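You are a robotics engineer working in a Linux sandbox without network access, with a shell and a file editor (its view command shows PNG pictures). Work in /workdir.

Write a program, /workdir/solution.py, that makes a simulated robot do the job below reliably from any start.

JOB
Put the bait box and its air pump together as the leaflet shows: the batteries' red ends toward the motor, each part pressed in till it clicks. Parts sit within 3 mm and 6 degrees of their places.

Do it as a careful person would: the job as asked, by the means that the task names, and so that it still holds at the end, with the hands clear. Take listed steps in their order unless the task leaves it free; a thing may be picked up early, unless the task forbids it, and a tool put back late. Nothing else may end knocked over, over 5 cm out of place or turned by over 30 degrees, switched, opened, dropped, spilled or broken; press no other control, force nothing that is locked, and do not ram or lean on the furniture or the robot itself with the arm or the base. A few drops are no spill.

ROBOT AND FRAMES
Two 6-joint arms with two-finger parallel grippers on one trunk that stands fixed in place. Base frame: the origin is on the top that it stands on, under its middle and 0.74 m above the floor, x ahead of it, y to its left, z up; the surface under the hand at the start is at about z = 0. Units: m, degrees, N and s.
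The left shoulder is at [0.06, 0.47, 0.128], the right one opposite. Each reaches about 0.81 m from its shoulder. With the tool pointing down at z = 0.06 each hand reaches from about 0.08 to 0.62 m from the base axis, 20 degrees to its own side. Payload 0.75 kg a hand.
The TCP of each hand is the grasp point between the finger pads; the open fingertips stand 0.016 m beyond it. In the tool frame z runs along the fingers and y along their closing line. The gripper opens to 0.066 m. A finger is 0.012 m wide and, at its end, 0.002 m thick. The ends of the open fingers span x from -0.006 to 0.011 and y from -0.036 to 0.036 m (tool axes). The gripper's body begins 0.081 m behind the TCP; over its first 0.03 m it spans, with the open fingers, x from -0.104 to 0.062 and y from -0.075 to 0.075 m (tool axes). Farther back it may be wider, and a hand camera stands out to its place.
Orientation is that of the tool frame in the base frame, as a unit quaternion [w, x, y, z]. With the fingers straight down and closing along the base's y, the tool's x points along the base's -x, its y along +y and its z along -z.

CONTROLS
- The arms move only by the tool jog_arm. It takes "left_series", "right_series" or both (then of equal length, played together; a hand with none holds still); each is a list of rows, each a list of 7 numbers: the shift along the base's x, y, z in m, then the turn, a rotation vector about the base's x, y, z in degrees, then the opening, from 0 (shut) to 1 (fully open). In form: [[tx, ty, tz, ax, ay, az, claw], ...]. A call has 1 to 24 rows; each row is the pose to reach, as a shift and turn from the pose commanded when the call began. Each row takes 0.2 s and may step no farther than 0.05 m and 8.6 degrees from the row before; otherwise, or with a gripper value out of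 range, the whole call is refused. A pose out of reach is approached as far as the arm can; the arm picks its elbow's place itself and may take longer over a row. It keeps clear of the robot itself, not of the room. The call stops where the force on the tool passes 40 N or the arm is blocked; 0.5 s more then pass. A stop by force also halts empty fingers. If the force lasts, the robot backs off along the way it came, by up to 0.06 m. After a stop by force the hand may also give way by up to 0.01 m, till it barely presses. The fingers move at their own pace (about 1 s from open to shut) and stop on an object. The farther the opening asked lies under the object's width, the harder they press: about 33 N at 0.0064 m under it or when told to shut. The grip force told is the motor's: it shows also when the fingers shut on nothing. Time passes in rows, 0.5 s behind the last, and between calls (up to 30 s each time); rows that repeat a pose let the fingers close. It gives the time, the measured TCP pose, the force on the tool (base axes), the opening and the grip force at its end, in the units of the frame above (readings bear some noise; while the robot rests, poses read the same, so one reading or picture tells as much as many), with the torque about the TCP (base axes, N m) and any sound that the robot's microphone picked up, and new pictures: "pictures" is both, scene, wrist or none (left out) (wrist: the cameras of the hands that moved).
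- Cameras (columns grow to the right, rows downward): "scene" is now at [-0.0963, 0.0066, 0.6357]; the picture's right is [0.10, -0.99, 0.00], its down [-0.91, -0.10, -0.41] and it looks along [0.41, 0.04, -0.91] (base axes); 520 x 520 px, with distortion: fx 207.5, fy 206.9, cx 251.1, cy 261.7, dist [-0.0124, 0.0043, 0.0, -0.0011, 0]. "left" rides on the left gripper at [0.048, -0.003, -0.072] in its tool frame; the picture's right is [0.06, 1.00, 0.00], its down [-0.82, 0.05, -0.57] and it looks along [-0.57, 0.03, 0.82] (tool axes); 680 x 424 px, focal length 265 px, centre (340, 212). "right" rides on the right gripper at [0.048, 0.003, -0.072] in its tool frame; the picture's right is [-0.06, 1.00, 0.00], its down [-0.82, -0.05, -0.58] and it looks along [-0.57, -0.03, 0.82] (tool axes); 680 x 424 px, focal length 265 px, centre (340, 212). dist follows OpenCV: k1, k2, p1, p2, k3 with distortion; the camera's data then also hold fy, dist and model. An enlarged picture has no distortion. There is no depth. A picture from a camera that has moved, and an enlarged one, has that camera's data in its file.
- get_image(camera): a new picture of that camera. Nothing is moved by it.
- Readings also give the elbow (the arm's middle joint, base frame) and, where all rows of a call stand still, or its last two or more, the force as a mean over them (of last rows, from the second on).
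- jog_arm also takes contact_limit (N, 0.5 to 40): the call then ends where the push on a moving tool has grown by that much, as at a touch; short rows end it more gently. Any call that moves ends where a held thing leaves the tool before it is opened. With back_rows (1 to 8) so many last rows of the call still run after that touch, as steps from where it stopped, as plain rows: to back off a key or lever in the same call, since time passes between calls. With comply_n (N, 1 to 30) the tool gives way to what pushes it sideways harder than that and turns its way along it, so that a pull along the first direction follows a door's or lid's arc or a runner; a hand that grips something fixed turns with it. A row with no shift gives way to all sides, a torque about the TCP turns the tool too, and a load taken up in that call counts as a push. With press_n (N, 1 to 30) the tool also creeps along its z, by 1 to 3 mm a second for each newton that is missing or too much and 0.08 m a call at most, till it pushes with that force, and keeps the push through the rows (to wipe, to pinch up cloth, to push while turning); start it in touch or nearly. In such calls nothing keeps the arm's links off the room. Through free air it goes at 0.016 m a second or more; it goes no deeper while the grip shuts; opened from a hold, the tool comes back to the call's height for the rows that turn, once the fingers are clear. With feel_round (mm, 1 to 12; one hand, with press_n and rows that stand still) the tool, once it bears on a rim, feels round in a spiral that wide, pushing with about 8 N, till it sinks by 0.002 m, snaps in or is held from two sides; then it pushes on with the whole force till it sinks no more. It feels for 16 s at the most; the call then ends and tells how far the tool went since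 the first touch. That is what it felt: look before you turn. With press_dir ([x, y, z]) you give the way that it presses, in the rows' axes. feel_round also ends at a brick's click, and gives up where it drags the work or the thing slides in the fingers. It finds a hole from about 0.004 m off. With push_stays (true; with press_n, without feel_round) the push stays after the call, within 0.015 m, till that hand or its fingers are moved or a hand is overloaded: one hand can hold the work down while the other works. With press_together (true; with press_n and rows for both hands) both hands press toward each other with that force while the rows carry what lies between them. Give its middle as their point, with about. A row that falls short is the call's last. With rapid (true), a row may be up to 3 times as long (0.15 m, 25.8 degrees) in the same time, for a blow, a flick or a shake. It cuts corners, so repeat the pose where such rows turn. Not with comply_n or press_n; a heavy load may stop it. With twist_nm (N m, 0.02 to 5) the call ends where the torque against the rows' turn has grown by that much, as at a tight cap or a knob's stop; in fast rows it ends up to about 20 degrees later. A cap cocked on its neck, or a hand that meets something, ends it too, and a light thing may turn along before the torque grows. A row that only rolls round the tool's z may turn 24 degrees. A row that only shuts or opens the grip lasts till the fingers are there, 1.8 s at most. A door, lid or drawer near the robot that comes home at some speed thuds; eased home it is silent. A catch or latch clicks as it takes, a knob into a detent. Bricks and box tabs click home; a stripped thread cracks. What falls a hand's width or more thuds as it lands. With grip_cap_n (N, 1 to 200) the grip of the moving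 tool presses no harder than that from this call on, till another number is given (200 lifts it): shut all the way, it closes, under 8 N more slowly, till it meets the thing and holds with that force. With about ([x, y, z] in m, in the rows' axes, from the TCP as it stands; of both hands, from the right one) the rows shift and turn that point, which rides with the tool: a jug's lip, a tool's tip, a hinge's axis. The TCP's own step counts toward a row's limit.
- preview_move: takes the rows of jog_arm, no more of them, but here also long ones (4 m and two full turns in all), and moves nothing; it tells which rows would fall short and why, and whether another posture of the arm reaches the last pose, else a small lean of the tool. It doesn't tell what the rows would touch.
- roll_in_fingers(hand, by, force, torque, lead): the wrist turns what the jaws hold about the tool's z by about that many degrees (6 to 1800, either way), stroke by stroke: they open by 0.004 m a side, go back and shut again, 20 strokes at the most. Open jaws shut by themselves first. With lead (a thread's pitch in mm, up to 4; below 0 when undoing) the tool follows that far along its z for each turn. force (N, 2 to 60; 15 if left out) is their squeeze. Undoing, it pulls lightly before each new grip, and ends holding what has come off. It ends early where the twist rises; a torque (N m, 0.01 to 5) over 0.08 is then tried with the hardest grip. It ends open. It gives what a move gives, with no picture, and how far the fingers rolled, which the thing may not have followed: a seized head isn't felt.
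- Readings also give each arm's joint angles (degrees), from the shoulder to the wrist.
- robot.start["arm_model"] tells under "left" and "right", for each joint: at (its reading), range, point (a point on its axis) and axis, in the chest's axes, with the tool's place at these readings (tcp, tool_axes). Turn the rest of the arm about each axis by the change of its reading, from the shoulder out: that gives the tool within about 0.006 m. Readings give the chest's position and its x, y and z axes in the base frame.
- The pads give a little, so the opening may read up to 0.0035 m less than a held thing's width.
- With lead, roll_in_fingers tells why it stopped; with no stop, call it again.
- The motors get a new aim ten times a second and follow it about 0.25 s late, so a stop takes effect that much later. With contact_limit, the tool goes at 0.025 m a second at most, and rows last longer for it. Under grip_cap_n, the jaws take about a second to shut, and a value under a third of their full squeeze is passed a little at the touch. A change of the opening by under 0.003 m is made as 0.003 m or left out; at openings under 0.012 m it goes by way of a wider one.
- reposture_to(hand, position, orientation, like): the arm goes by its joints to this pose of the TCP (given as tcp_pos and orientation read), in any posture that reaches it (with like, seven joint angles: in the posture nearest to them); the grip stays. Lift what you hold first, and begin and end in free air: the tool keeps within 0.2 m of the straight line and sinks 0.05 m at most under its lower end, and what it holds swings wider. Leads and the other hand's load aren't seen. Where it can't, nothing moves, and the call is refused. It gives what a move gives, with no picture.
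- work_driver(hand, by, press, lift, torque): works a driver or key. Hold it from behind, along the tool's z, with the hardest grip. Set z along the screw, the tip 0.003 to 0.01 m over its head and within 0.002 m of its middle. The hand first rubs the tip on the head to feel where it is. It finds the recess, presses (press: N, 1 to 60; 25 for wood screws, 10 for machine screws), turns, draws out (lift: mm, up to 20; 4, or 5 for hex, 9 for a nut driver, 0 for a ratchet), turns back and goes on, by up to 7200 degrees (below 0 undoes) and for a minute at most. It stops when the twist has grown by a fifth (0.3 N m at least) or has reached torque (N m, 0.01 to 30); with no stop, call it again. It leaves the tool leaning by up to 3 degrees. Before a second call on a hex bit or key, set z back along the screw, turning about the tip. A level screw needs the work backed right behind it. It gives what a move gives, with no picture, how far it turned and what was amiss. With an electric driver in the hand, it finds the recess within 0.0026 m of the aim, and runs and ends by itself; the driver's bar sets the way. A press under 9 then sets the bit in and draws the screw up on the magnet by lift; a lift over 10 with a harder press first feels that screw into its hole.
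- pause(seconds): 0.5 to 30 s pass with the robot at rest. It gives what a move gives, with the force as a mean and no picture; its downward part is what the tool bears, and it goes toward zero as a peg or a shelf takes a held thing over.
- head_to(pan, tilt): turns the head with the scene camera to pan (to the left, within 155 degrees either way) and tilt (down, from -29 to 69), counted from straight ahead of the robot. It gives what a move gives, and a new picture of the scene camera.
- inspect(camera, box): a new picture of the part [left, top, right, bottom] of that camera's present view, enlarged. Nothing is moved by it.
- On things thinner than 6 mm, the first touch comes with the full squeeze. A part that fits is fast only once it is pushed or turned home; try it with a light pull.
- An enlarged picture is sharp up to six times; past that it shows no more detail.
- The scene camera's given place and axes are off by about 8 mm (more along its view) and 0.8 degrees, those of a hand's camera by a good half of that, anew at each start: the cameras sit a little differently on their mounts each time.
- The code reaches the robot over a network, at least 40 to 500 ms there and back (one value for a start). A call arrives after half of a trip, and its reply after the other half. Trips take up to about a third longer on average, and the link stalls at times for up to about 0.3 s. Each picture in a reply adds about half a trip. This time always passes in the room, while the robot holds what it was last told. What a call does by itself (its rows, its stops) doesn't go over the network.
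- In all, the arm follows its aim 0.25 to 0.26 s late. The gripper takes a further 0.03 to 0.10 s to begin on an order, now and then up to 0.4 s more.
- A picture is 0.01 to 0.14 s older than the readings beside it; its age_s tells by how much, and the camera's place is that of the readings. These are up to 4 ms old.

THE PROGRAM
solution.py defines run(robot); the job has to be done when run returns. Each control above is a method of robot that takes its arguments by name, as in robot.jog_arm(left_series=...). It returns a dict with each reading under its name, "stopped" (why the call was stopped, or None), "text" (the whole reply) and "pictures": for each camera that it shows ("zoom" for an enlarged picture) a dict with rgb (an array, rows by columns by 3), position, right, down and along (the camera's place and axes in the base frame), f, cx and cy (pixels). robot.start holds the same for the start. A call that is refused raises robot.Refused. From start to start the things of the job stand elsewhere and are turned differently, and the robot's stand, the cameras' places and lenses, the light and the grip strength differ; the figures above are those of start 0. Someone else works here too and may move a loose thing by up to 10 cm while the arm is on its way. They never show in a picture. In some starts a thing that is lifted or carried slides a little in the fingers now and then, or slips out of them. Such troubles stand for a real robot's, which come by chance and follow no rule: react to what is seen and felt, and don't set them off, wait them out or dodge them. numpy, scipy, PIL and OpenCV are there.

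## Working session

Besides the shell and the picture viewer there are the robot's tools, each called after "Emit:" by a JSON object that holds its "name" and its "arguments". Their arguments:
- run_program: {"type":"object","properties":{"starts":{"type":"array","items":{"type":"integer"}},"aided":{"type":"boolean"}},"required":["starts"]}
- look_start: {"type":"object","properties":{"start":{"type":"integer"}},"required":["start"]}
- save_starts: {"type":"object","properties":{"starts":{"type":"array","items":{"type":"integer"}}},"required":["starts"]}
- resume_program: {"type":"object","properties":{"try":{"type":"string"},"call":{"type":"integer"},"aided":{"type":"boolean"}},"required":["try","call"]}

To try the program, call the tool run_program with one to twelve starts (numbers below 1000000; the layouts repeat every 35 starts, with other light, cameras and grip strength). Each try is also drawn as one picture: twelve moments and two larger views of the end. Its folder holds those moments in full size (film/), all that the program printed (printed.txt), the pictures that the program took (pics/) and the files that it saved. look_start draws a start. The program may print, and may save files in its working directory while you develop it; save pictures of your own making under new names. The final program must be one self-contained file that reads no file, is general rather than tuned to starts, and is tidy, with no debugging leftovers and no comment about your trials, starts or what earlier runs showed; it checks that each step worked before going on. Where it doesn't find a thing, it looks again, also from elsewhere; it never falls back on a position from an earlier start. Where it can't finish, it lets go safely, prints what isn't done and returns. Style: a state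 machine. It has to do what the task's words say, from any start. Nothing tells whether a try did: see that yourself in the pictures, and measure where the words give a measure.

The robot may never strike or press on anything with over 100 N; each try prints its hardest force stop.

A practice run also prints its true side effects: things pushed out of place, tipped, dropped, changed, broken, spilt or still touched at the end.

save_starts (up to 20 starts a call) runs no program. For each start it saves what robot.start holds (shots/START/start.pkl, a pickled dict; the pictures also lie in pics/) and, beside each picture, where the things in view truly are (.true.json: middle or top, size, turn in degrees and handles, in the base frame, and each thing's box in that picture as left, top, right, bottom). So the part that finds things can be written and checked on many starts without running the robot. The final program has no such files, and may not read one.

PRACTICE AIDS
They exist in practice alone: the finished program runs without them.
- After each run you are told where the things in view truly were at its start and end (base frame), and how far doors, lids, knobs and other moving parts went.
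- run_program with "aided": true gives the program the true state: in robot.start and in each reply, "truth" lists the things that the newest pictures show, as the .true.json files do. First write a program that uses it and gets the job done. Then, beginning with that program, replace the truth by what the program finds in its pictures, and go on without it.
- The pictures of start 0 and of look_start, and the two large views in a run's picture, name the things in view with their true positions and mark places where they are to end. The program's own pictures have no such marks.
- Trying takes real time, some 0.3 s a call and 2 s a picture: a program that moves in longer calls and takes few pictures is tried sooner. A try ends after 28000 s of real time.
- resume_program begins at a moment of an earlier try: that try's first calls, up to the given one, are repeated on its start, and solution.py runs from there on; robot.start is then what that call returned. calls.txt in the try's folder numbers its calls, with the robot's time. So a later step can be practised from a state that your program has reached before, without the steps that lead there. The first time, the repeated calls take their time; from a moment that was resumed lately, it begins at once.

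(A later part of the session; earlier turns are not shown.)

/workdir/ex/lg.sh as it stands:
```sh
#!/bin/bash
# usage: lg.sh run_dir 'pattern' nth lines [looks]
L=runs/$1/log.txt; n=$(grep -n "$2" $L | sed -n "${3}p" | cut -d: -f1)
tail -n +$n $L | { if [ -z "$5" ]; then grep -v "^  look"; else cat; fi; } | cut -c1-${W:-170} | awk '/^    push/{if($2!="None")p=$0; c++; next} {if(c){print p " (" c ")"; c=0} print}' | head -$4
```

Emit:
{"name": "run_program", "arguments": {"starts": [92,94,105,106,107,108,109,110,111,112,113,114], "aided": true}}

```text
start 92: the program ran to its end; ended at 635 s after 517 calls; force stops 0; side effects: none; picture: runs/025_start92/film.png
truly, at the start (base frame, m): bait box middle [0.247, 0.1, 0.043], turned 169.0 degrees; bait box lid middle [0.25, 0.326, 0.019], turned -61.0 degrees; air pump middle [0.125, -0.159, 0.02], turned 84.0 degrees; battery middle [0.23, -0.082, 0.013], turned 145.0 degrees; battery middle [0.313, -0.036, 0.013], turned 17.0 degrees; battery cover middle [0.449, 0.355, 0.017], turned -132.0 degrees; air pipe middle [0.399, -0.306, 0.077], turned -116.0 degrees; hatch plug middle [0.413, 0.12, 0.015], turned 23.0 degrees; parts stand middle [0.389, -0.246, 0.025], turned -116.0 degrees; bait box leaflet middle [0.584, 0.007, 0.133], turned -90.0 degrees
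truly, at the end (base frame, m): bait box middle [0.147, 0.099, 0.043], turned 135.0 degrees; bait box lid middle [0.147, 0.099, 0.097], turned -45.0 degrees; air pump middle [0.173, 0.126, 0.12], turned -44.0 degrees; battery cover middle [0.158, 0.141, 0.119], turned 136.0 degrees; air pipe middle [0.194, 0.059, 0.094], turned -44.0 degrees; hatch plug middle [0.092, 0.117, 0.1], turned 48.0 degrees; parts stand middle [0.389, -0.248, 0.025], turned -115.0 degrees
All parts are clicked in.
| box(l14) set_down refit- | lid(l1) | pump(r25) refit-x2 !the pump has moved! recover search | pump(r25) set_down | pump(l21) | battery(l5) | battery(l3) | cover(l0) refit-x4 | pipe(r6) !the right arm would fall short! recover | plug(l30) finish calls 517

start 94: the program ran to its end; ended at 709 s after 628 calls; force stops 0; side effects: none; picture: runs/025_start94/film.png
truly, at the start (base frame, m): bait box middle [0.267, 0.043, 0.043], turned 28.0 degrees; bait box lid middle [0.253, 0.303, 0.019], turned -175.0 degrees; air pump middle [0.139, -0.143, 0.02], turned 105.0 degrees; battery middle [0.447, -0.201, 0.013], turned -111.0 degrees; battery middle [0.474, -0.044, 0.013], turned 150.0 degrees; battery cover middle [0.53, 0.382, 0.017], turned -66.0 degrees; air pipe middle [0.371, -0.213, 0.077], turned -91.0 degrees; hatch plug middle [0.445, 0.103, 0.015], turned -39.0 degrees; parts stand middle [0.336, -0.162, 0.025], turned -91.0 degrees; bait box leaflet middle [0.652, 0.022, 0.133], turned -91.0 degrees
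truly, at the end (base frame, m): bait box middle [0.268, 0.043, 0.043], turned 28.0 degrees; bait box lid middle [0.268, 0.043, 0.097], turned -152.0 degrees; air pump middle [0.286, 0.01, 0.12], turned -152.0 degrees; battery cover middle [0.305, 0.02, 0.119], turned 28.0 degrees; air pipe middle [0.216, 0.011, 0.094], turned -152.0 degrees; hatch plug middle [0.302, 0.091, 0.1], turned 169.0 degrees; parts stand middle [0.337, -0.163, 0.025], turned -90.0 degrees
All parts are clicked in.
| lid(l1) refit-x2 search refit-x2 | lid(l1) | pump(r25) set_down | pump(r18) press | battery(r5) !the right arm stopped in row 5 (right hand): the held thing left the t! recover search | battery(r4) set_down | battery(r2) | battery(r18) set_down refit+ | battery(r2) | cover(l0) | pipe(r1) | plug(l31) finish calls 628

start 105: the program ran to its end; ended at 585 s after 502 calls; force stops 0; side effects: none; picture: runs/025_start105/film.png
truly, at the start (base frame, m): bait box middle [0.191, 0.009, 0.043], turned -178.0 degrees; bait box lid middle [0.264, 0.24, 0.019], turned -22.0 degrees; air pump middle [0.132, -0.223, 0.02], turned 55.0 degrees; battery middle [0.365, 0.028, 0.013], turned 72.0 degrees; battery middle [0.313, -0.291, 0.013], turned 130.0 degrees; battery cover middle [0.503, 0.295, 0.017], turned -48.0 degrees; air pipe middle [0.464, -0.286, 0.077], turned -91.0 degrees; hatch plug middle [0.448, -0.051, 0.015], turned 121.0 degrees; parts stand middle [0.43, -0.235, 0.025], turned -91.0 degrees
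truly, at the end (base frame, m): bait box middle [0.188, 0.008, 0.043], turned -179.0 degrees; bait box lid middle [0.188, 0.008, 0.097], turned 1.0 degrees; air pump middle [0.188, 0.046, 0.12], turned 1.0 degrees; battery cover middle [0.166, 0.046, 0.119], turned 1.0 degrees; air pipe middle [0.25, 0.014, 0.094], turned 2.0 degrees; hatch plug middle [0.137, -0.019, 0.1], turned -178.0 degrees; parts stand middle [0.431, -0.236, 0.025], turned -90.0 degrees
All parts are clicked in.
| lid(l4) | pump(r25) set_down | pump(l17) | battery(l2) | battery(r1) | cover(l1) | pipe(r6) | plug(r44) finish calls 502

start 106: the program ran to its end; ended at 933 s after 650 calls; force stops 0; side effects: none; picture: runs/025_start106/film.png
truly, at the start (base frame, m): bait box middle [0.268, 0.05, 0.043], turned 169.0 degrees; bait box lid middle [0.135, 0.281, 0.019], turned 13.0 degrees; air pump middle [0.106, -0.173, 0.02], turned 136.0 degrees; battery middle [0.266, -0.082, 0.013], turned -34.0 degrees; battery middle [0.336, -0.116, 0.013], turned -77.0 degrees; battery cover middle [0.354, 0.352, 0.017], turned 32.0 degrees; air pipe middle [0.316, -0.303, 0.077], turned -75.0 degrees; hatch plug middle [0.093, -0.019, 0.015], turned 103.0 degrees; parts stand middle [0.269, -0.263, 0.025], turned -75.0 degrees; bait box leaflet middle [0.532, 0.021, 0.133], turned -88.0 degrees
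truly, at the end (base frame, m): bait box middle [0.265, 0.049, 0.043], turned 168.0 degrees; bait box lid middle [0.264, 0.048, 0.097], turned -12.0 degrees; air pump middle [0.272, 0.086, 0.12], turned -12.0 degrees; battery cover middle [0.25, 0.09, 0.119], turned -12.0 degrees; air pipe middle [0.325, 0.04, 0.094], turned -11.0 degrees; hatch plug middle [0.208, 0.034, 0.1], turned -30.0 degrees; parts stand middle [0.269, -0.264, 0.025], turned -74.0 degrees
All parts are clicked in.
| lid(l0) | pump(l21) press | battery(r0) set_down | battery(l2) !the left arm stopped in row 5 (left hand): the held thing left the too! recover search | battery(l3) | battery(r17) set_down refit+ | battery(l4) !the left arm stopped in row 11 (left hand): the held thing left the to! recover search | battery(r23) set_down | battery(l4) refit- | cover(l0) catch19 | pipe(r11) | plug(l30) finish calls 650

start 107: the program ran to its end; ended at 549 s after 530 calls; force stops 0; side effects: none; picture: runs/025_start107/film.png
truly, at the start (base frame, m): bait box middle [0.255, 0.043, 0.043], turned -123.0 degrees; bait box lid middle [0.276, 0.313, 0.019], turned 39.0 degrees; air pump middle [0.189, -0.204, 0.02], turned -88.0 degrees; battery middle [0.462, -0.261, 0.013], turned -22.0 degrees; battery middle [0.42, -0.035, 0.013], turned 109.0 degrees; battery cover middle [0.479, 0.332, 0.017], turned 2.0 degrees; air pipe middle [0.361, -0.23, 0.077], turned -92.0 degrees; hatch plug middle [0.467, 0.22, 0.015], turned -70.0 degrees; parts stand middle [0.328, -0.178, 0.025], turned -92.0 degrees; bait box leaflet middle [0.645, 0.032, 0.133], turned -88.0 degrees
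truly, at the end (base frame, m): bait box middle [0.252, 0.037, 0.043], turned -124.0 degrees; bait box lid middle [0.252, 0.037, 0.097], turned -124.0 degrees; air pump middle [0.284, 0.016, 0.12], turned -123.0 degrees; battery cover middle [0.296, 0.035, 0.119], turned 56.0 degrees; air pipe middle [0.222, -0.016, 0.094], turned -123.0 degrees; hatch plug middle [0.259, 0.095, 0.1], turned -105.0 degrees; parts stand middle [0.328, -0.179, 0.025], turned -92.0 degrees
All parts are clicked in.
| lid(l0) | pump(r18) press | battery(r7) | battery(r5) set_down | battery(r3) | cover(l2) | pipe(r1) | plug(l40) finish calls 530

start 108: the program ran to its end; ended at 956 s after 903 calls; force stops 0; side effects: none; picture: runs/025_start108/film.png
truly, at the start (base frame, m): bait box middle [0.171, 0.145, 0.043], turned 15.0 degrees; bait box lid middle [0.316, 0.411, 0.019], turned 131.0 degrees; air pump middle [0.144, -0.232, 0.02], turned -109.0 degrees; battery middle [0.156, -0.02, 0.013], turned 73.0 degrees; battery middle [0.374, -0.072, 0.013], turned 9.0 degrees; battery cover middle [0.364, 0.202, 0.017], turned -25.0 degrees; air pipe middle [0.364, -0.225, 0.077], turned -71.0 degrees; hatch plug middle [0.282, -0.007, 0.015], turned 77.0 degrees; parts stand middle [0.314, -0.189, 0.025], turned -71.0 degrees; bait box leaflet middle [0.554, 0.0, 0.133], turned -91.0 degrees
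truly, at the end (base frame, m): bait box middle [0.325, 0.036, 0.057], turned 19.0 degrees; bait box lid middle [0.321, 0.047, 0.11], turned -161.0 degrees; air pump middle [0.332, 0.017, 0.141], turned -161.0 degrees; battery middle [0.204, -0.05, 0.013], turned 77.0 degrees; battery middle [0.327, 0.015, 0.137], turned -160.0 degrees; battery cover middle [0.364, 0.202, 0.017], turned -25.0 degrees; air pipe middle [0.364, -0.225, 0.077], turned -71.0 degrees; hatch plug middle [0.328, -0.045, 0.015], turned 66.0 degrees; parts stand middle [0.314, -0.189, 0.025], turned -71.0 degrees
Not clicked in: battery, battery, cover, pipe, plug. Last trouble: the box is not found.
| box(l14) set_down | lid(l1) pressx2 search | lid(l1) | pump(r18) press | battery(r3) refit+ catch12 refit- !the right arm fell short! recover | battery(l1) refit-x4 catch22 refit-x4 catch21 refit-x3 catch23 refit+ refit- catch22 refit- catch23 refit-x2 catch23 refit-x2 !the left arm fell short! recover refit-x3 searchx8 finish calls 903

start 109: the program ran to its end; ended at 633 s after 606 calls; force stops 0; side effects: none; picture: runs/025_start109/film.png
truly, at the start (base frame, m): bait box middle [0.32, 0.063, 0.043], turned 24.0 degrees; bait box lid middle [0.245, 0.298, 0.019], turned -97.0 degrees; air pump middle [0.218, -0.19, 0.02], turned -35.0 degrees; battery middle [0.227, -0.341, 0.013], turned 131.0 degrees; battery middle [0.372, -0.098, 0.013], turned -106.0 degrees; battery cover middle [0.464, 0.266, 0.017], turned -169.0 degrees; air pipe middle [0.436, -0.302, 0.077], turned -93.0 degrees; hatch plug middle [0.598, 0.268, 0.015], turned -170.0 degrees; parts stand middle [0.403, -0.251, 0.025], turned -93.0 degrees; bait box leaflet middle [0.579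, -0.015, 0.133], turned -90.0 degrees
truly, at the end (base frame, m): bait box middle [0.267, -0.004, 0.043], turned 76.0 degrees; bait box lid middle [0.267, -0.004, 0.097], turned -104.0 degrees; air pump middle [0.304, -0.013, 0.12], turned -104.0 degrees; battery cover middle [0.309, 0.008, 0.119], turned 76.0 degrees; air pipe middle [0.256, -0.064, 0.094], turned -104.0 degrees; hatch plug middle [0.255, 0.053, 0.1], turned 146.0 degrees; parts stand middle [0.403, -0.251, 0.025], turned -92.0 degrees
All parts are clicked in.
| box(l1) set_down | lid(l1) search | pump(r24) set_down | pump(r19) set_down | pump(r1) | battery(r3) !the right arm stopped in row 5 (right hand): the held thing left the t! recover search | battery(r1) | battery(r19) set_down refit+ | battery(l4) | cover(l5) | pipe(r1) | plug(l15) finish calls 606

start 110: the program ran to its end; ended at 696 s after 583 calls; force stops 0; side effects: none; picture: runs/025_start110/film.png
truly, at the start (base frame, m): bait box middle [0.305, -0.041, 0.043], turned -4.0 degrees; bait box lid middle [0.137, 0.2, 0.019], turned -108.0 degrees; air pump middle [0.082, -0.161, 0.02], turned 29.0 degrees; battery middle [0.23, -0.219, 0.013], turned 111.0 degrees; battery middle [0.467, -0.093, 0.013], turned -175.0 degrees; battery cover middle [0.575, 0.292, 0.017], turned 36.0 degrees; air pipe middle [0.406, -0.307, 0.077], turned -107.0 degrees; hatch plug middle [0.34, 0.162, 0.015], turned -15.0 degrees; parts stand middle [0.386, -0.249, 0.025], turned -107.0 degrees; bait box leaflet middle [0.633, -0.066, 0.133], turned -94.0 degrees
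truly, at the end (base frame, m): bait box middle [0.226, -0.002, 0.043], turned -31.0 degrees; bait box lid middle [0.226, -0.002, 0.097], turned 149.0 degrees; air pump middle [0.206, -0.035, 0.12], turned 149.0 degrees; battery cover middle [0.225, -0.046, 0.119], turned -31.0 degrees; air pipe middle [0.171, 0.025, 0.094], turned 149.0 degrees; hatch plug middle [0.284, -0.007, 0.1], turned 134.0 degrees; parts stand middle [0.386, -0.251, 0.025], turned -106.0 degrees
All parts are clicked in.
| lid(l2) !the left arm stopped in row 4 (left hand): the held thing left the too! recover search refit-x2 | lid(l0) set_down | box(r14) !the right arm stopped in row 5 (right hand): the held thing left the t! recover search | box(r15) set_down | lid(l0) catch11 | pump(r17) | battery(r0) | battery(r2) | cover(l5) | pipe(r4) | plug(l12) finish calls 583

start 111: the program ran to its end; ended at 695 s after 551 calls; force stops 0; side effects: none; picture: runs/025_start111/film.png
truly, at the start (base frame, m): bait box middle [0.337, 0.016, 0.043], turned 85.0 degrees; bait box lid middle [0.221, 0.273, 0.019], turned 147.0 degrees; air pump middle [0.239, -0.216, 0.02], turned -170.0 degrees; battery middle [0.152, -0.109, 0.013], turned -89.0 degrees; battery middle [0.499, 0.144, 0.013], turned -4.0 degrees; battery cover middle [0.442, 0.437, 0.017], turned 144.0 degrees; air pipe middle [0.466, -0.261, 0.077], turned -69.0 degrees; hatch plug middle [0.419, 0.248, 0.015], turned 85.0 degrees; parts stand middle [0.414, -0.227, 0.025], turned -69.0 degrees; bait box leaflet middle [0.649, 0.04, 0.133], turned -90.0 degrees
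truly, at the end (base frame, m): bait box middle [0.333, 0.015, 0.043], turned 85.0 degrees; bait box lid middle [0.333, 0.015, 0.097], turned -95.0 degrees; air pump middle [0.371, 0.012, 0.12], turned -95.0 degrees; battery cover middle [0.373, 0.033, 0.119], turned -95.0 degrees; air pipe middle [0.333, -0.046, 0.094], turned -95.0 degrees; hatch plug middle [0.312, 0.069, 0.1], turned -130.0 degrees; parts stand middle [0.414, -0.228, 0.025], turned -69.0 degrees
All parts are clicked in.
| lid(l2) | pump(r22) set_down | pump(r2) press | battery(l5) | battery(r2) | cover(l5) | pipe(r7) | plug(l40) finish calls 551

start 112: the program ran to its end; ended at 594 s after 582 calls; force stops 0; side effects: none; picture: runs/025_start112/film.png
truly, at the start (base frame, m): bait box middle [0.293, -0.008, 0.043], turned -88.0 degrees; bait box lid middle [0.278, 0.303, 0.019], turned 94.0 degrees; air pump middle [0.172, -0.208, 0.02], turned 23.0 degrees; battery middle [0.164, -0.015, 0.013], turned -55.0 degrees; battery middle [0.466, 0.051, 0.013], turned 44.0 degrees; battery cover middle [0.459, 0.198, 0.017], turned -175.0 degrees; air pipe middle [0.407, -0.238, 0.077], turned -62.0 degrees; hatch plug middle [0.492, -0.029, 0.015], turned 76.0 degrees; parts stand middle [0.353, -0.211, 0.025], turned -62.0 degrees; bait box leaflet middle [0.65, 0.039, 0.133], turned -92.0 degrees
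truly, at the end (base frame, m): bait box middle [0.292, -0.006, 0.043], turned -87.0 degrees; bait box lid middle [0.292, -0.006, 0.097], turned -87.0 degrees; air pump middle [0.33, -0.004, 0.12], turned -87.0 degrees; battery cover middle [0.329, 0.018, 0.119], turned 93.0 degrees; air pipe middle [0.3, -0.067, 0.094], turned -86.0 degrees; hatch plug middle [0.263, 0.044, 0.1], turned 110.0 degrees; parts stand middle [0.354, -0.211, 0.025], turned -61.0 degrees
All parts are clicked in.
| lid(l2) !the left arm stopped in row 10 (left hand): the held thing left the to! recover search | lid(l2) | pump(r21) set_down | pump(r3) press | battery(l9) | battery(l18) set_down refit+ | battery(l5) | cover(l5) | pipe(r3) | plug(r48) finish calls 582

start 113: the program ran to its end; ended at 531 s after 551 calls; force stops 0; side effects: none; picture: runs/025_start113/film.png
truly, at the start (base frame, m): bait box middle [0.217, -0.062, 0.043], turned 144.0 degrees; bait box lid middle [0.207, 0.217, 0.019], turned -23.0 degrees; air pump middle [0.211, -0.273, 0.02], turned 171.0 degrees; battery middle [0.498, -0.137, 0.013], turned -27.0 degrees; battery middle [0.439, -0.065, 0.013], turned -156.0 degrees; battery cover middle [0.521, 0.218, 0.017], turned 175.0 degrees; air pipe middle [0.444, -0.351, 0.077], turned -96.0 degrees; hatch plug middle [0.461, 0.09, 0.015], turned -83.0 degrees; parts stand middle [0.414, -0.297, 0.025], turned -96.0 degrees
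truly, at the end (base frame, m): bait box middle [0.217, -0.058, 0.043], turned 143.0 degrees; bait box lid middle [0.217, -0.058, 0.097], turned -37.0 degrees; air pump middle [0.239, -0.027, 0.12], turned -37.0 degrees; battery cover middle [0.222, -0.014, 0.119], turned 143.0 degrees; air pipe middle [0.268, -0.091, 0.094], turned -36.0 degrees; hatch plug middle [0.159, -0.047, 0.1], turned -117.0 degrees; parts stand middle [0.415, -0.297, 0.025], turned -96.0 degrees
All parts are clicked in.
| lid(l5) | pump(r25) set_down | pump(l23) press | battery(r3) | battery(r1) refit- | cover(l4) refit-x5 catch18 refit-x2 | pipe(r3) | plug(l35) finish calls 551

start 114: the program ran to its end; ended at 552 s after 514 calls; force stops 0; side effects: none; picture: runs/025_start114/film.png
truly, at the start (base frame, m): bait box middle [0.214, 0.046, 0.043], turned 163.0 degrees; bait box lid middle [0.569, 0.378, 0.019], turned 8.0 degrees; air pump middle [0.219, -0.122, 0.02], turned -163.0 degrees; battery middle [0.285, -0.405, 0.013], turned 4.0 degrees; battery middle [0.455, -0.084, 0.013], turned -52.0 degrees; battery cover middle [0.43, 0.052, 0.017], turned 77.0 degrees; air pipe middle [0.415, -0.288, 0.077], turned -108.0 degrees; hatch plug middle [0.324, 0.187, 0.015], turned 175.0 degrees; parts stand middle [0.396, -0.229, 0.025], turned -108.0 degrees; bait box leaflet middle [0.649, 0.04, 0.133], turned -90.0 degrees
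truly, at the end (base frame, m): bait box middle [0.214, 0.041, 0.043], turned 163.0 degrees; bait box lid middle [0.214, 0.041, 0.097], turned 163.0 degrees; air pump middle [0.203, 0.005, 0.12], turned 163.0 degrees; battery cover middle [0.224, -0.001, 0.119], turned 163.0 degrees; air pipe middle [0.155, 0.055, 0.094], turned 162.0 degrees; hatch plug middle [0.271, 0.051, 0.1], turned -111.0 degrees; parts stand middle [0.398, -0.23, 0.025], turned -107.0 degrees
All parts are clicked in.
| lid(l1) | pump(r24) set_down | pump(r18) | battery(r0) refit-x2 !the battery has moved! recover search refit-x6 | battery(r1) | battery(r0) | cover(l2) | pipe(r4) | plug(l20) finish calls 514
```

```bash
cd /workdir && sed -n '1,/^== TAKE lid/p' runs/025_start108/log.txt | cut -c1-260 | grep -v "^    push" | tail -42; grep -n "TRUTH" runs/025_start108/log.txt | head -4 | cut -c1-420
```

```text
  locate pump [ 174 -244   20]/[ 59 -83 -84] 21.1s
  look 6 scene: 
  locate cover [375 197   0]/[  0   0 154] 2.5s
  look 7 scene: cove 1.00/340 d1.1,0.2 x0
  locate plug [290 -11   0]/[0 0 0] 1.1s
  look 8 scene: plug 0.94/180 d1.1,0.1 x0
  locate battery [164 -22  13]/[ 0  0 72] 2.2s
  look 9 scene: batt 0.98/212 d0.1,0.1 x0
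  locate battery [382 -78  13]/[0 0 8] 2.3s
  look 10 scene: batt 0.83/156 d0.2,0.2 x0
  locate pipe [ 338 -244    7]/[ -2   0 -71] 16.8s
  look 11 scene: pipe 0.96/356 d4.4,2.0 x0
  locate lid [329 407   0]/[  0   0 130] 2.3s
  look 12 scene: lid 0.98/880 d1.2,0.2 x0
  look 13 left: fing 1.00/180 d4.3,0.3 x1; AGAIN; box 0.91/404 d1.1,0.0 x0; lid 0.97/532 d1.7,0.5 x1; cove 1.00/384 d1.9,0.2 x2; batt 0.90/188 d1.5,0.3 x1
  look 14 left: fing 0.96/173 d0.2,0.1 x0; box 0.96/648 d3.0,1.1 x7; pump 0.83/452 d1.9,0.1 x2; cove 1.00/288 d0.9,0.3 x2; plug 0.98/220 d0.8,0.1 x0; batt 0.73/132 d0.8,0.2 x2; batt 0.89/96 d0.2,0.0 x0; pipe 0.75/208 d3.3,0.7 x0
  look 15 left: fing 0.96/164 d0.1,0.0 x0; box 0.77/80 d2.7,0.3 x1; lid 0.91/468 d1.4,0.1 x1; cove 1.00/384 d0.6,0.2 x1; plug 0.69/124 d1.9,0.3 x2; batt 0.75/152 d0.4,0.1 x0
  look 16 right: fing 1.00/180 d4.0,0.3 x1; pump 0.92/476 d8.1,1.2 x0; cove 1.00/216 d0.8,0.1 x0; plug 0.94/68 d0.3,0.1 x0; NO-batt 0.00/0 d0.0,0.0 x0; batt 0.70/140 d0.4,0.4 x0; pipe 0.97/236 d1.8,1.2 x4; lid 1.00/104 d0.5,0.0 x0
  look 17 right: fing 1.00/180 d0.0,0.1 x0; box 0.96/640 d2.8,0.2 x1; lid 0.94/780 d3.6,0.4 x4; pump 0.96/368 d2.1,0.2 x5; cove 0.97/372 d0.6,0.1 x1; plug 1.00/200 d0.5,0.0 x1; batt 0.78/152 d0.3,0.2 x0; batt 0.90/108 d0.2,0.2 x0
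  look 18 right: fing 0.92/160 d0.0,0.0 x0; cove 1.00/80 d1.9,0.2 x0; plug 0.97/152 d0.7,0.1 x0; batt 0.86/168 d0.3,0.1 x0; pipe 0.74/196 d0.9,0.2 x0
  TRUTH bait box [171 145  43] y15 t0; bait box lid [316 411  19] y131 t0; air pump [ 144 -232   20] y-109 t90; battery [156 -20  13] y73 t0; battery [374 -72  13] y9 t0; battery cover [364 202  17] y-25 t0; air pipe [ 364 -225   77] y-71 t3; hatch plug [282  
== CHOOSE   call 26 t 43 
== TAKE box left call 26 t 43 
  hold 14 from [176 147   0]/[ 0  0 15] to [150 100   0]/[ 0  0 30] table
  look 19 scene: box 0.96/532 d1.3,0.2 x1; plug 1.00/56 d0.6,0.0 x0
  look 20 left: box 1.00/336 d3.1,0.2 x2; lid 1.00/52 d0.9,0.2 x0; cove 0.95/244 d1.3,0.1 x0; plug 1.00/64 d0.5,0.1 x0; NO-batt 0.56/36 d0.3,0.0 x0
  look 21 scene: box 0.96/502 d1.5,0.1 x1
  look 22 left: box 0.98/236 d1.1,0.0 x1; cove 1.00/124 d0.3,0.0 x0; plug 1.00/96 d0.4,0.1 x0; batt 0.67/37 d0.4,0.1 x0
  settle 2 [-0.2 -1.1 15.1 -0.1  0.1  0.2] -> [ 0.4 -0.1 -0.9  0.2 -0.1  0.4]
  settle 1 [ 0.4 -0.1 19.1  0.2 -0.1  0.4] -> [ 0.1  0.4  1.   0.   0.  -0. ]
  look 23 scene: box 1.00/562 d2.7,0.3 x0
  look 24 left: box 1.00/125 d0.6,0.1 x0; lid 1.00/88 d1.3,0.2 x0; plug 1.00/140 d0.4,0.0 x0; NO-batt 0.56/33 d0.1,0.0 x0
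== CARRY box left call 42 t 66 
== SET_DOWN box left call 44 t 68 
  look 25 scene: box 0.98/566 d1.1,0.7 x0; plug 1.00/97 d1.4,0.0 x0; batt 0.98/164 d0.5,0.0 x0
  look 26 left: box 0.98/137 d0.5,0.2 x0; cove 0.82/36 d0.5,0.1 x0; plug 0.97/148 d0.5,0.1 x0; batt 0.91/111 d0.5,0.2 x0; batt 0.74/56 d0.9,0.1 x1
  settle 2 [-0.7  1.5 53.3 -0.4 -0.1  0.2] -> [-0.3  1.1 -0.5 -0.   0.1  0. ]
  look 27 scene: box 0.80/560 d0.9,0.2 x0; plug 1.00/60 d0.9,0.0 x0; batt 0.93/203 d0.4,0.1 x0
  look 28 left: box 1.00/332 d0.8,0.0 x0; lid 0.92/224 d3.2,0.2 x4; cove 0.97/372 d1.0,0.1 x3; plug 0.96/108 d0.5,0.0 x0; batt 0.94/131 d0.6,0.1 x0
  TRUTH bait box [147 100  43] y30 t0; bait box lid [316 411  19] y131 t0; air pump [ 144 -232   20] y-109 t90; battery [156 -20  13] y73 t0; battery [374 -72  13] y9 t0; battery cover [364 202  17] y-25 t0; air pipe [ 364 -225   77] y-71 t3; hatch plug [282  
== CHOOSE box left call 59 t 81 
== TAKE lid left call 59 t 81 
30:  TRUTH bait box [171 145  43] y15 t0; bait box lid [316 411  19] y131 t0; air pump [ 144 -232   20] y-109 t90; battery [156 -20  13] y73 t0; battery [374 -72  13] y9 t0; battery cover [364 202  17] y-25 t0; air pipe [ 364 -225   77] y-71 t3; hatch plug [282  -7  15] y77 t0
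55:  TRUTH bait box [147 100  43] y30 t0; bait box lid [316 411  19] y131 t0; air pump [ 144 -232   20] y-109 t90; battery [156 -20  13] y73 t0; battery [374 -72  13] y9 t0; battery cover [364 202  17] y-25 t0; air pipe [ 364 -225   77] y-71 t3; hatch plug [282  -7  15] y77 t0
111:  TRUTH bait box [147 100  43] y30 t0; bait box lid [151 103 101] y-149 t2; air pump [ 144 -232   20] y-109 t90; battery [156 -20  13] y73 t0; battery [374 -72  13] y9 t0; battery cover [364 202  17] y-25 t0; air pipe [ 364 -225   77] y-71 t3; hatch plug [282  -7  15] y77 t0
135:  TRUTH bait box [147 100  43] y30 t0; bait box lid [151 103 101] y-149 t2; air pump [ 144 -232   20] y-109 t90; battery [156 -20  13] y73 t0; battery [374 -72  13] y9 t0; battery cover [364 202  17] y-25 t0; air pipe [ 364 -225   77] y-71 t3; hatch plug [282  -7  15] y77 t0
```

View /workdir/runs/025_start108/film.png

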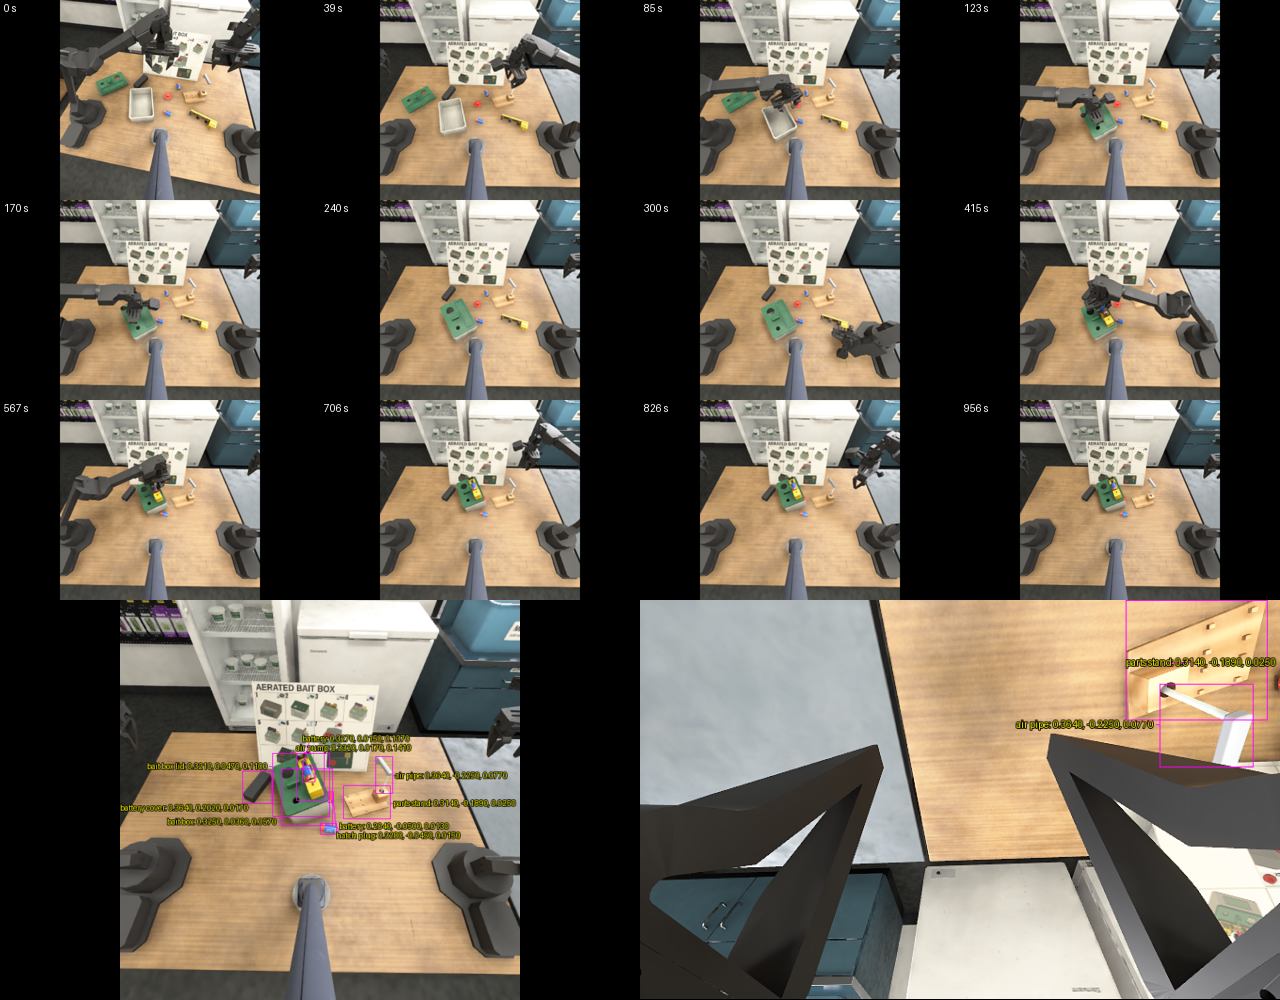

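```bash
cd /workdir && W=230 ex/lg.sh 025_start108 'TAKE battery' 1 95 1 | sed -E 's/; (cove|plug|pipe) [^;]*//g'
```

```text
== TAKE battery right call 357 t 367 
  hold 3 from [378 -73  13]/[0 0 9] to [165  64 115]/[   1    0 -151] seat
  look 121 right: NO-box 0.45/36 d0.2,0.1 x0; lid 0.93/112 d0.4,0.0 x0; pump 0.61/88 d3.8,0.6 x18; batt 0.77/160 d0.5,0.1 x0; batt 0.96/194 d0.7,0.2 x1
  look 122 scene: plug 1.00/177 d1.4,0.0 x0; batt 0.92/189 d0.7,0.1 x0
  look 123 scene: plug 1.00/177 d1.4,0.0 x0; batt 0.94/184 d0.9,0.0 x0
  look 124 right: NO-box 0.39/28 d0.8,0.1 x0; lid 0.93/56 d1.2,0.1 x1; batt 0.82/124 d0.2,0.0 x0; batt 0.96/180 d0.4,0.0 x0
  settle 1 [ 1.2 -1.5  9.3 -0.6  0.2  0.1] -> [ 0.8 -0.3  0.5  0.2 -0.2 -0. ]
  settle 2 [ 5.9  0.5 19.8  0.2 -0.2 -0. ] -> [ 0.4 -0.8  0.4 -0.2  0.2  0.2]
  look 125 right: batt 0.85/107 d1.5,0.5 x0
  look 126 scene: plug 1.00/123 d1.1,0.0 x0; batt 0.80/46 d1.8,0.5 x1
== CARRY battery right call 372 t 383 
  look 127 right: lid 1.00/244 d0.5,0.0 x0; pump 0.72/162 d1.1,0.1 x1; batt 0.82/137 d0.8,0.3 x0
  look 128 scene: box 0.78/188 d1.8,0.0 x0; lid 0.99/560 d1.1,0.0 x0; pump 0.84/294 d1.5,0.1 x1; batt 0.94/193 d0.1,0.0 x0
  misfit [-3.5 -1.  67.2] [ 0.  -1.8 -0.2] in hand [ 0.5  0.1  0.8 -0.4 -0.  -0. ] w 0.0246
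== INSERT battery right call 377 t 391 
  settle 2 [ 1.7  2.8 35.1 -3.1  0.3 -0.2] -> [ 0.2 -0.6  0.2  0.3 -0.1  0. ]
  look 129 right: lid 0.99/220 d0.5,0.1 x0; pump 0.64/109 d1.0,0.4 x7; batt 0.76/133 d0.4,0.2 x0
  look 130 scene: box 0.86/207 d1.9,0.1 x0; lid 0.99/535 d1.0,0.0 x0; pump 0.86/230 d0.6,0.1 x0; batt 0.96/196 d0.1,0.0 x0
  misfit [ 1.   0.6 31.9] [-0.   0.3 -0. ] in hand [ 0.2  0.1  0.5 -0.5  0.1  0. ] w 0.0246
  settle 7 [-0.9 -1.   8.   0.2 -0.3 -0. ] -> [-1.2 -0.3  1.3 -0.2  0.2 -0.2]
    push 4.1 [-1.3  0.9 -0.7 -0.  -0.1  0.8] [-0.8, -6.7, 2.1] 0.0249 (8)
  look 131 right: lid 1.00/138 d0.5,0.2 x0; pump 0.73/213 d0.9,0.3 x1; NO-batt 0.58/101 d2.5,5.7 x3
  look 132 scene: box 0.88/207 d1.4,0.1 x0; lid 0.99/560 d1.1,0.1 x0; pump 0.84/197 d0.3,0.0 x0; batt 0.94/193 d0.1,0.0 x0
  refit battery True [  0.8   0.3   0.1   8.7 -14.9   0.5]
  look 133 right: batt 0.86/150 d0.1,0.1 x0
  misfit [ 1.7 -0.9 11.8] [ 0.  17.4  1.2] in hand [ -1.6  -0.1   0.1  -0.5 -17.1  -0.3] w 0.0246
== INSERT battery right call 399 t 411 dodge [-0.17  0.07 -0.12]
  settle 1 [ -2.4   0.3  11.7   8.4 -14.9   1.7] -> [ 0.9  0.1  1.1  0.1 -0.4 -0.2]
  look 134 right: lid 1.00/203 d0.8,0.2 x1; pump 0.77/309 d0.7,0.2 x1; batt 0.88/120 d0.3,0.0 x0; batt 0.88/171 d1.0,0.9 x0
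  look 135 scene: NO-box 0.52/122 d0.4,0.0 x0; lid 1.00/623 d1.8,0.1 x5; pump 0.85/272 d0.9,0.1 x1; batt 0.97/200 d0.2,0.0 x0; NO-batt 0.52/40 d0.3,0.4 x0
  refit battery False [0. 0. 0. 0. 0. 0.]
  look 136 scene: 
  misfit [ 0.2  1.  33.1] [-0.   1.1 -0.8] in hand [ -2.5  -0.1  -0.5  -0.2 -17.9  -0. ] w 0.0246
  settle 7 [-0.2 -1.1  9.2  0.7 -0.8 -0.6] -> [ 1.  -0.6  2.7  0.1 -0.1 -0.2]
    push 0 [-0.9  1.3 -0.8 -0.2 -0.1  0. ] [5.3, 27.7, 4.0] 0.0246 (5)
  look 137 right: lid 1.00/183 d0.2,0.1 x0; pump 0.75/308 d0.1,0.1 x0; batt 0.79/92 d0.1,0.0 x0; batt 0.86/156 d0.1,0.1 x0
  look 138 scene: NO-box 0.49/112 d1.4,0.1 x0; lid 0.99/595 d1.5,0.2 x1; pump 0.85/294 d2.2,0.1 x0; batt 0.96/196 d0.2,0.0 x0; batt 0.68/44 d0.9,0.1 x0
  misfit [ 0.2 -1.  16.3] [0.  0.1 0.1] in hand [ -2.4  -0.   -0.6  -0.2 -17.9   0. ] w 0.0246
== INSERT battery right call 416 t 424 dodge [-0.17  0.07 -0.12]
== PUSH battery right call 416 t 424 
    push 4.1 [-0.5 -0.   6.3  0.3 -0.1 -0.2] [3.6, 14.8, 11.3] 0.0246 (6)
  call 423 t430 {} stopped: None {'heard': 'snap'} F [4.1, 20.5, 9.8] w 0.0246
    push 4.1 [-0.2 -0.1  1.1  0.3 -0.2 -0.3] [4.1, 20.5, 9.8] 0.0246 (2)
  call 426 t435 {} stopped: None {'right hand out of reach, approached as far as the arm can': 'row 4 (row 4: the arm is stretched; short by 0.006 m and 0.0 degrees)'} F [-1.6, -9.7, -2.9] w 0.0376
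  TROUBLE the right arm fell short
== RECOVER battery right call 426 t 435 
== CHOOSE battery right call 428 t 438 
== TAKE battery left call 428 t 438 
  hold 1 from [166  65 114]/[   1    0 -150] to [166  65 114]/[   1    0 -150] seat
  look 139 left: lid 0.97/413 d0.2,0.2 x0; pump 0.81/603 d1.0,0.2 x1; batt 0.88/92 d0.3,0.0 x0; batt 0.85/203 d1.1,1.6 x0
  look 140 scene: lid 0.99/265 d0.2,0.1 x0; pump 0.89/419 d2.1,0.1 x0; batt 0.98/127 d0.5,0.0 x0; batt 0.88/169 d0.6,0.3 x0
  look 141 left: lid 0.98/330 d0.4,0.1 x0; pump 0.74/488 d0.4,0.1 x0; batt 0.92/88 d0.2,0.0 x0; batt 0.86/189 d0.2,0.1 x0
  look 142 scene: lid 0.99/224 d0.6,0.1 x0; pump 0.90/296 d2.1,0.1 x0; batt 0.98/128 d0.4,0.0 x0; batt 0.84/113 d0.5,0.1 x0
  settle 1 [-0.   0.9 15.9  0.1 -0.2 -0.1] -> [-0.6  1.3  0.5 -0.3 -0.3  0.3]
  settle 3 [-1.1  1.1 20.5 -0.3 -0.3  0.3] -> [-0.1 -0.1 -0.7 -0.   0.2 -0.2]
== INSERT battery left call 444 t 459 
  settle 5 [-0.3  0.9 -3.8  2.1 -0.6 -0.3] -> [-0.4  0.5 -1.9  0.3  0.1  0.2]
  look 143 left: NO-lid 0.47/100 d6.1,0.8 x62; NO-pump 0.10/38 d2.0,0.2 x10; NO-batt 0.19/16 d0.0,0.0 x0; AGAIN; batt 0.68/120 d0.4,0.1 x0
  look 144 scene: NO-box 0.15/32 d8.9,0.0 x9; NO-lid 0.09/53 d2.3,0.0 x0; NO-pump 0.27/83 d1.3,0.3 x19; batt 0.75/153 d0.1,0.0 x0; NO-batt 0.58/36 d0.4,0.1 x0
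  refit battery False [0. 0. 0. 0. 0. 0.]
  look 145 scene: 
  look 146 left: AGAIN; lid 0.68/181 d2.8,0.2 x9; NO-pump 0.12/35 d1.4,0.2 x9; batt 0.69/115 d0.4,0.3 x0
  look 147 scene: NO-box 0.05/12 d2.8,0.0 x1; NO-lid 0.48/247 d9.6,0.4 x73; NO-pump 0.00/0 d0.0,0.0 x0; batt 0.94/138 d0.1,0.0 x0; NO-batt 0.48/25 d0.9,0.2 x2
  refit battery False [0. 0. 0. 0. 0. 0.]
  look 148 scene: 
  misfit [ 16.9 -13.1  23.2] [-0.  -3.7 -0.9] in hand [-1.9 -0.  -2.6  0.4  3.9  0. ] w 0.0246
  settle 3 [-21.5   2.4  -1.6  -1.7   3.3  -0.9] -> [ 0.4 -0.2 -0.5 -0.  -0.3 -0.2]
    push 6 [ 0.5 -0.1  9.2 -0.5 -0.1 -0.1] [0.5, 2.2, 0.6] 0.0244 (4)
  look 149 left: NO-lid 0.01/2 d1.8,0.6 x1; NO-pump 0.14/42 d2.2,1.2 x2; NO-cove 0.19/28 d1.9,0.2 x3; batt 0.68/115 d0.3,0.1 x0
  look 150 scene: NO-box 0.52/99 d6.9,2.6 x16; NO-lid 0.35/135 d11.1,0.2 x30; NO-pump 0.19/49 d2.7,0.3 x2; NO-batt 0.22/33 d0.3,0.0 x0; NO-batt 0.52/30 d1.2,0.3 x3
  refit battery False [0. 0. 0. 0. 0. 0.]
  look 151 scene: 
  look 152 left: AGAIN; lid 0.69/175 d17.6,0.1 x11; NO-pump 0.08/21 d0.8,0.1 x2; NO-cove 0.25/28 d2.1,0.2 x4; batt 0.67/109 d0.5,0.2 x0
  look 153 scene: NO-box 0.05/12 d1.3,0.1 x1; NO-lid 0.12/48 d6.8,0.5 x14; NO-pump 0.00/0 d0.0,0.0 x0; NO-batt 0.31/33 d0.1,0.0 x0; NO-batt 0.30/15 d1.1,0.2 x3
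  refit battery False [0. 0. 0. 0. 0. 0.]
  look 154 scene: 
  misfit [ 16.2 -13.2  21.8] [ 0.  -0.  -0.5] in hand [-1.5 -0.  -2.2  0.4  3.8  0.2] w 0.0244
== INSERT battery left call 465 t 476 dodge [ 0.13 -0.04  0.1 ]
  settle 3 [-21.5   4.2  -0.2  -0.2  -0.1  -0.6] -> [0.6 0.7 0.7 0.2 0.  0.2]
  look 155 left: NO-lid 0.00/0 d0.0,0.0 x0; NO-pump 0.07/23 d1.9,0.5 x8; NO-cove 0.34/40 d1.5,0.2 x2; batt 0.74/126 d0.6,0.3 x0
  look 156 scene: NO-box 0.13/28 d6.0,0.0 x11; NO-lid 0.07/41 d2.7,0.2 x9; NO-pump 0.14/43 d4.8,0.8 x22; NO-batt 0.29/32 d0.0,0.0 x0; NO-batt 0.58/38 d1.2,0.4 x3
  refit battery False [0. 0. 0. 0. 0. 0.]
  look 157 scene: 
  look 158 left: AGAIN; lid 0.68/184 d13.7,0.1 x7; NO-pump 0.04/10 d0.2,0.0 x0; NO-cove 0.44/28 d2.1,0.2 x4; batt 0.68/115 d0.4,0.2 x0
  look 159 scene: NO-box 0.05/9 d3.0,0.2 x1; NO-lid 0.12/58 d4.0,0.7 x31; NO-pump 0.00/0 d0.0,0.0 x0; NO-batt 0.22/32 d0.0,0.0 x0; NO-batt 0.59/33 d1.5,0.4 x6
  refit battery False [0. 0. 0. 0. 0. 0.]
  look 160 scene: 
  misfit [ 18.4 -15.4  24.6] [-0.  -0.  -0.8] in hand [-1.6 -0.  -2.4  0.4  4.   0.3] w 0.0244
  settle 1 [-23.8   3.3   0.4   0.    0.1  -1. ] -> [-0.3  0.2  0.3  0.2  0.2 -0.2]
    push 5.7 [ 2.7 -1.6  7.9 -0.7 -0.4  0.2] [2.4, -1.1, 9.7] 0.0244 (5)
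  look 161 left: NO-lid 0.56/121 d6.9,2.1 x26; NO-pump 0.14/49 d2.6,1.1 x4; NO-cove 0.35/24 d1.4,0.2 x2; NO-plug 0.52/88 d0.5,0.0 x0; batt 0.75/128 d1.2,0.8 x0
  look 162 scene: NO-box 0.30/80 d3.8,2.6 x8; NO-lid 0.04/24 d3.2,0.7 x4; NO-pump 0.06/19 d3.3,1.6 x6; NO-batt 0.14/20 d0.2,0.0 x0; NO-batt 0.55/41 d1.1,0.2 x2
  refit battery False [0. 0. 0. 0. 0. 0.]
  look 163 scene: 
  look 164 left: NO-lid 0.55/120 d7.2,2.6 x1; NO-pump 0.31/104 d13.3,1.6 x14; NO-cove 0.53/36 d1.2,0.1 x1; NO-plug 0.54/88 d1.0,0.1 x2; batt 0.75/128 d0.2,0.0 x0
```

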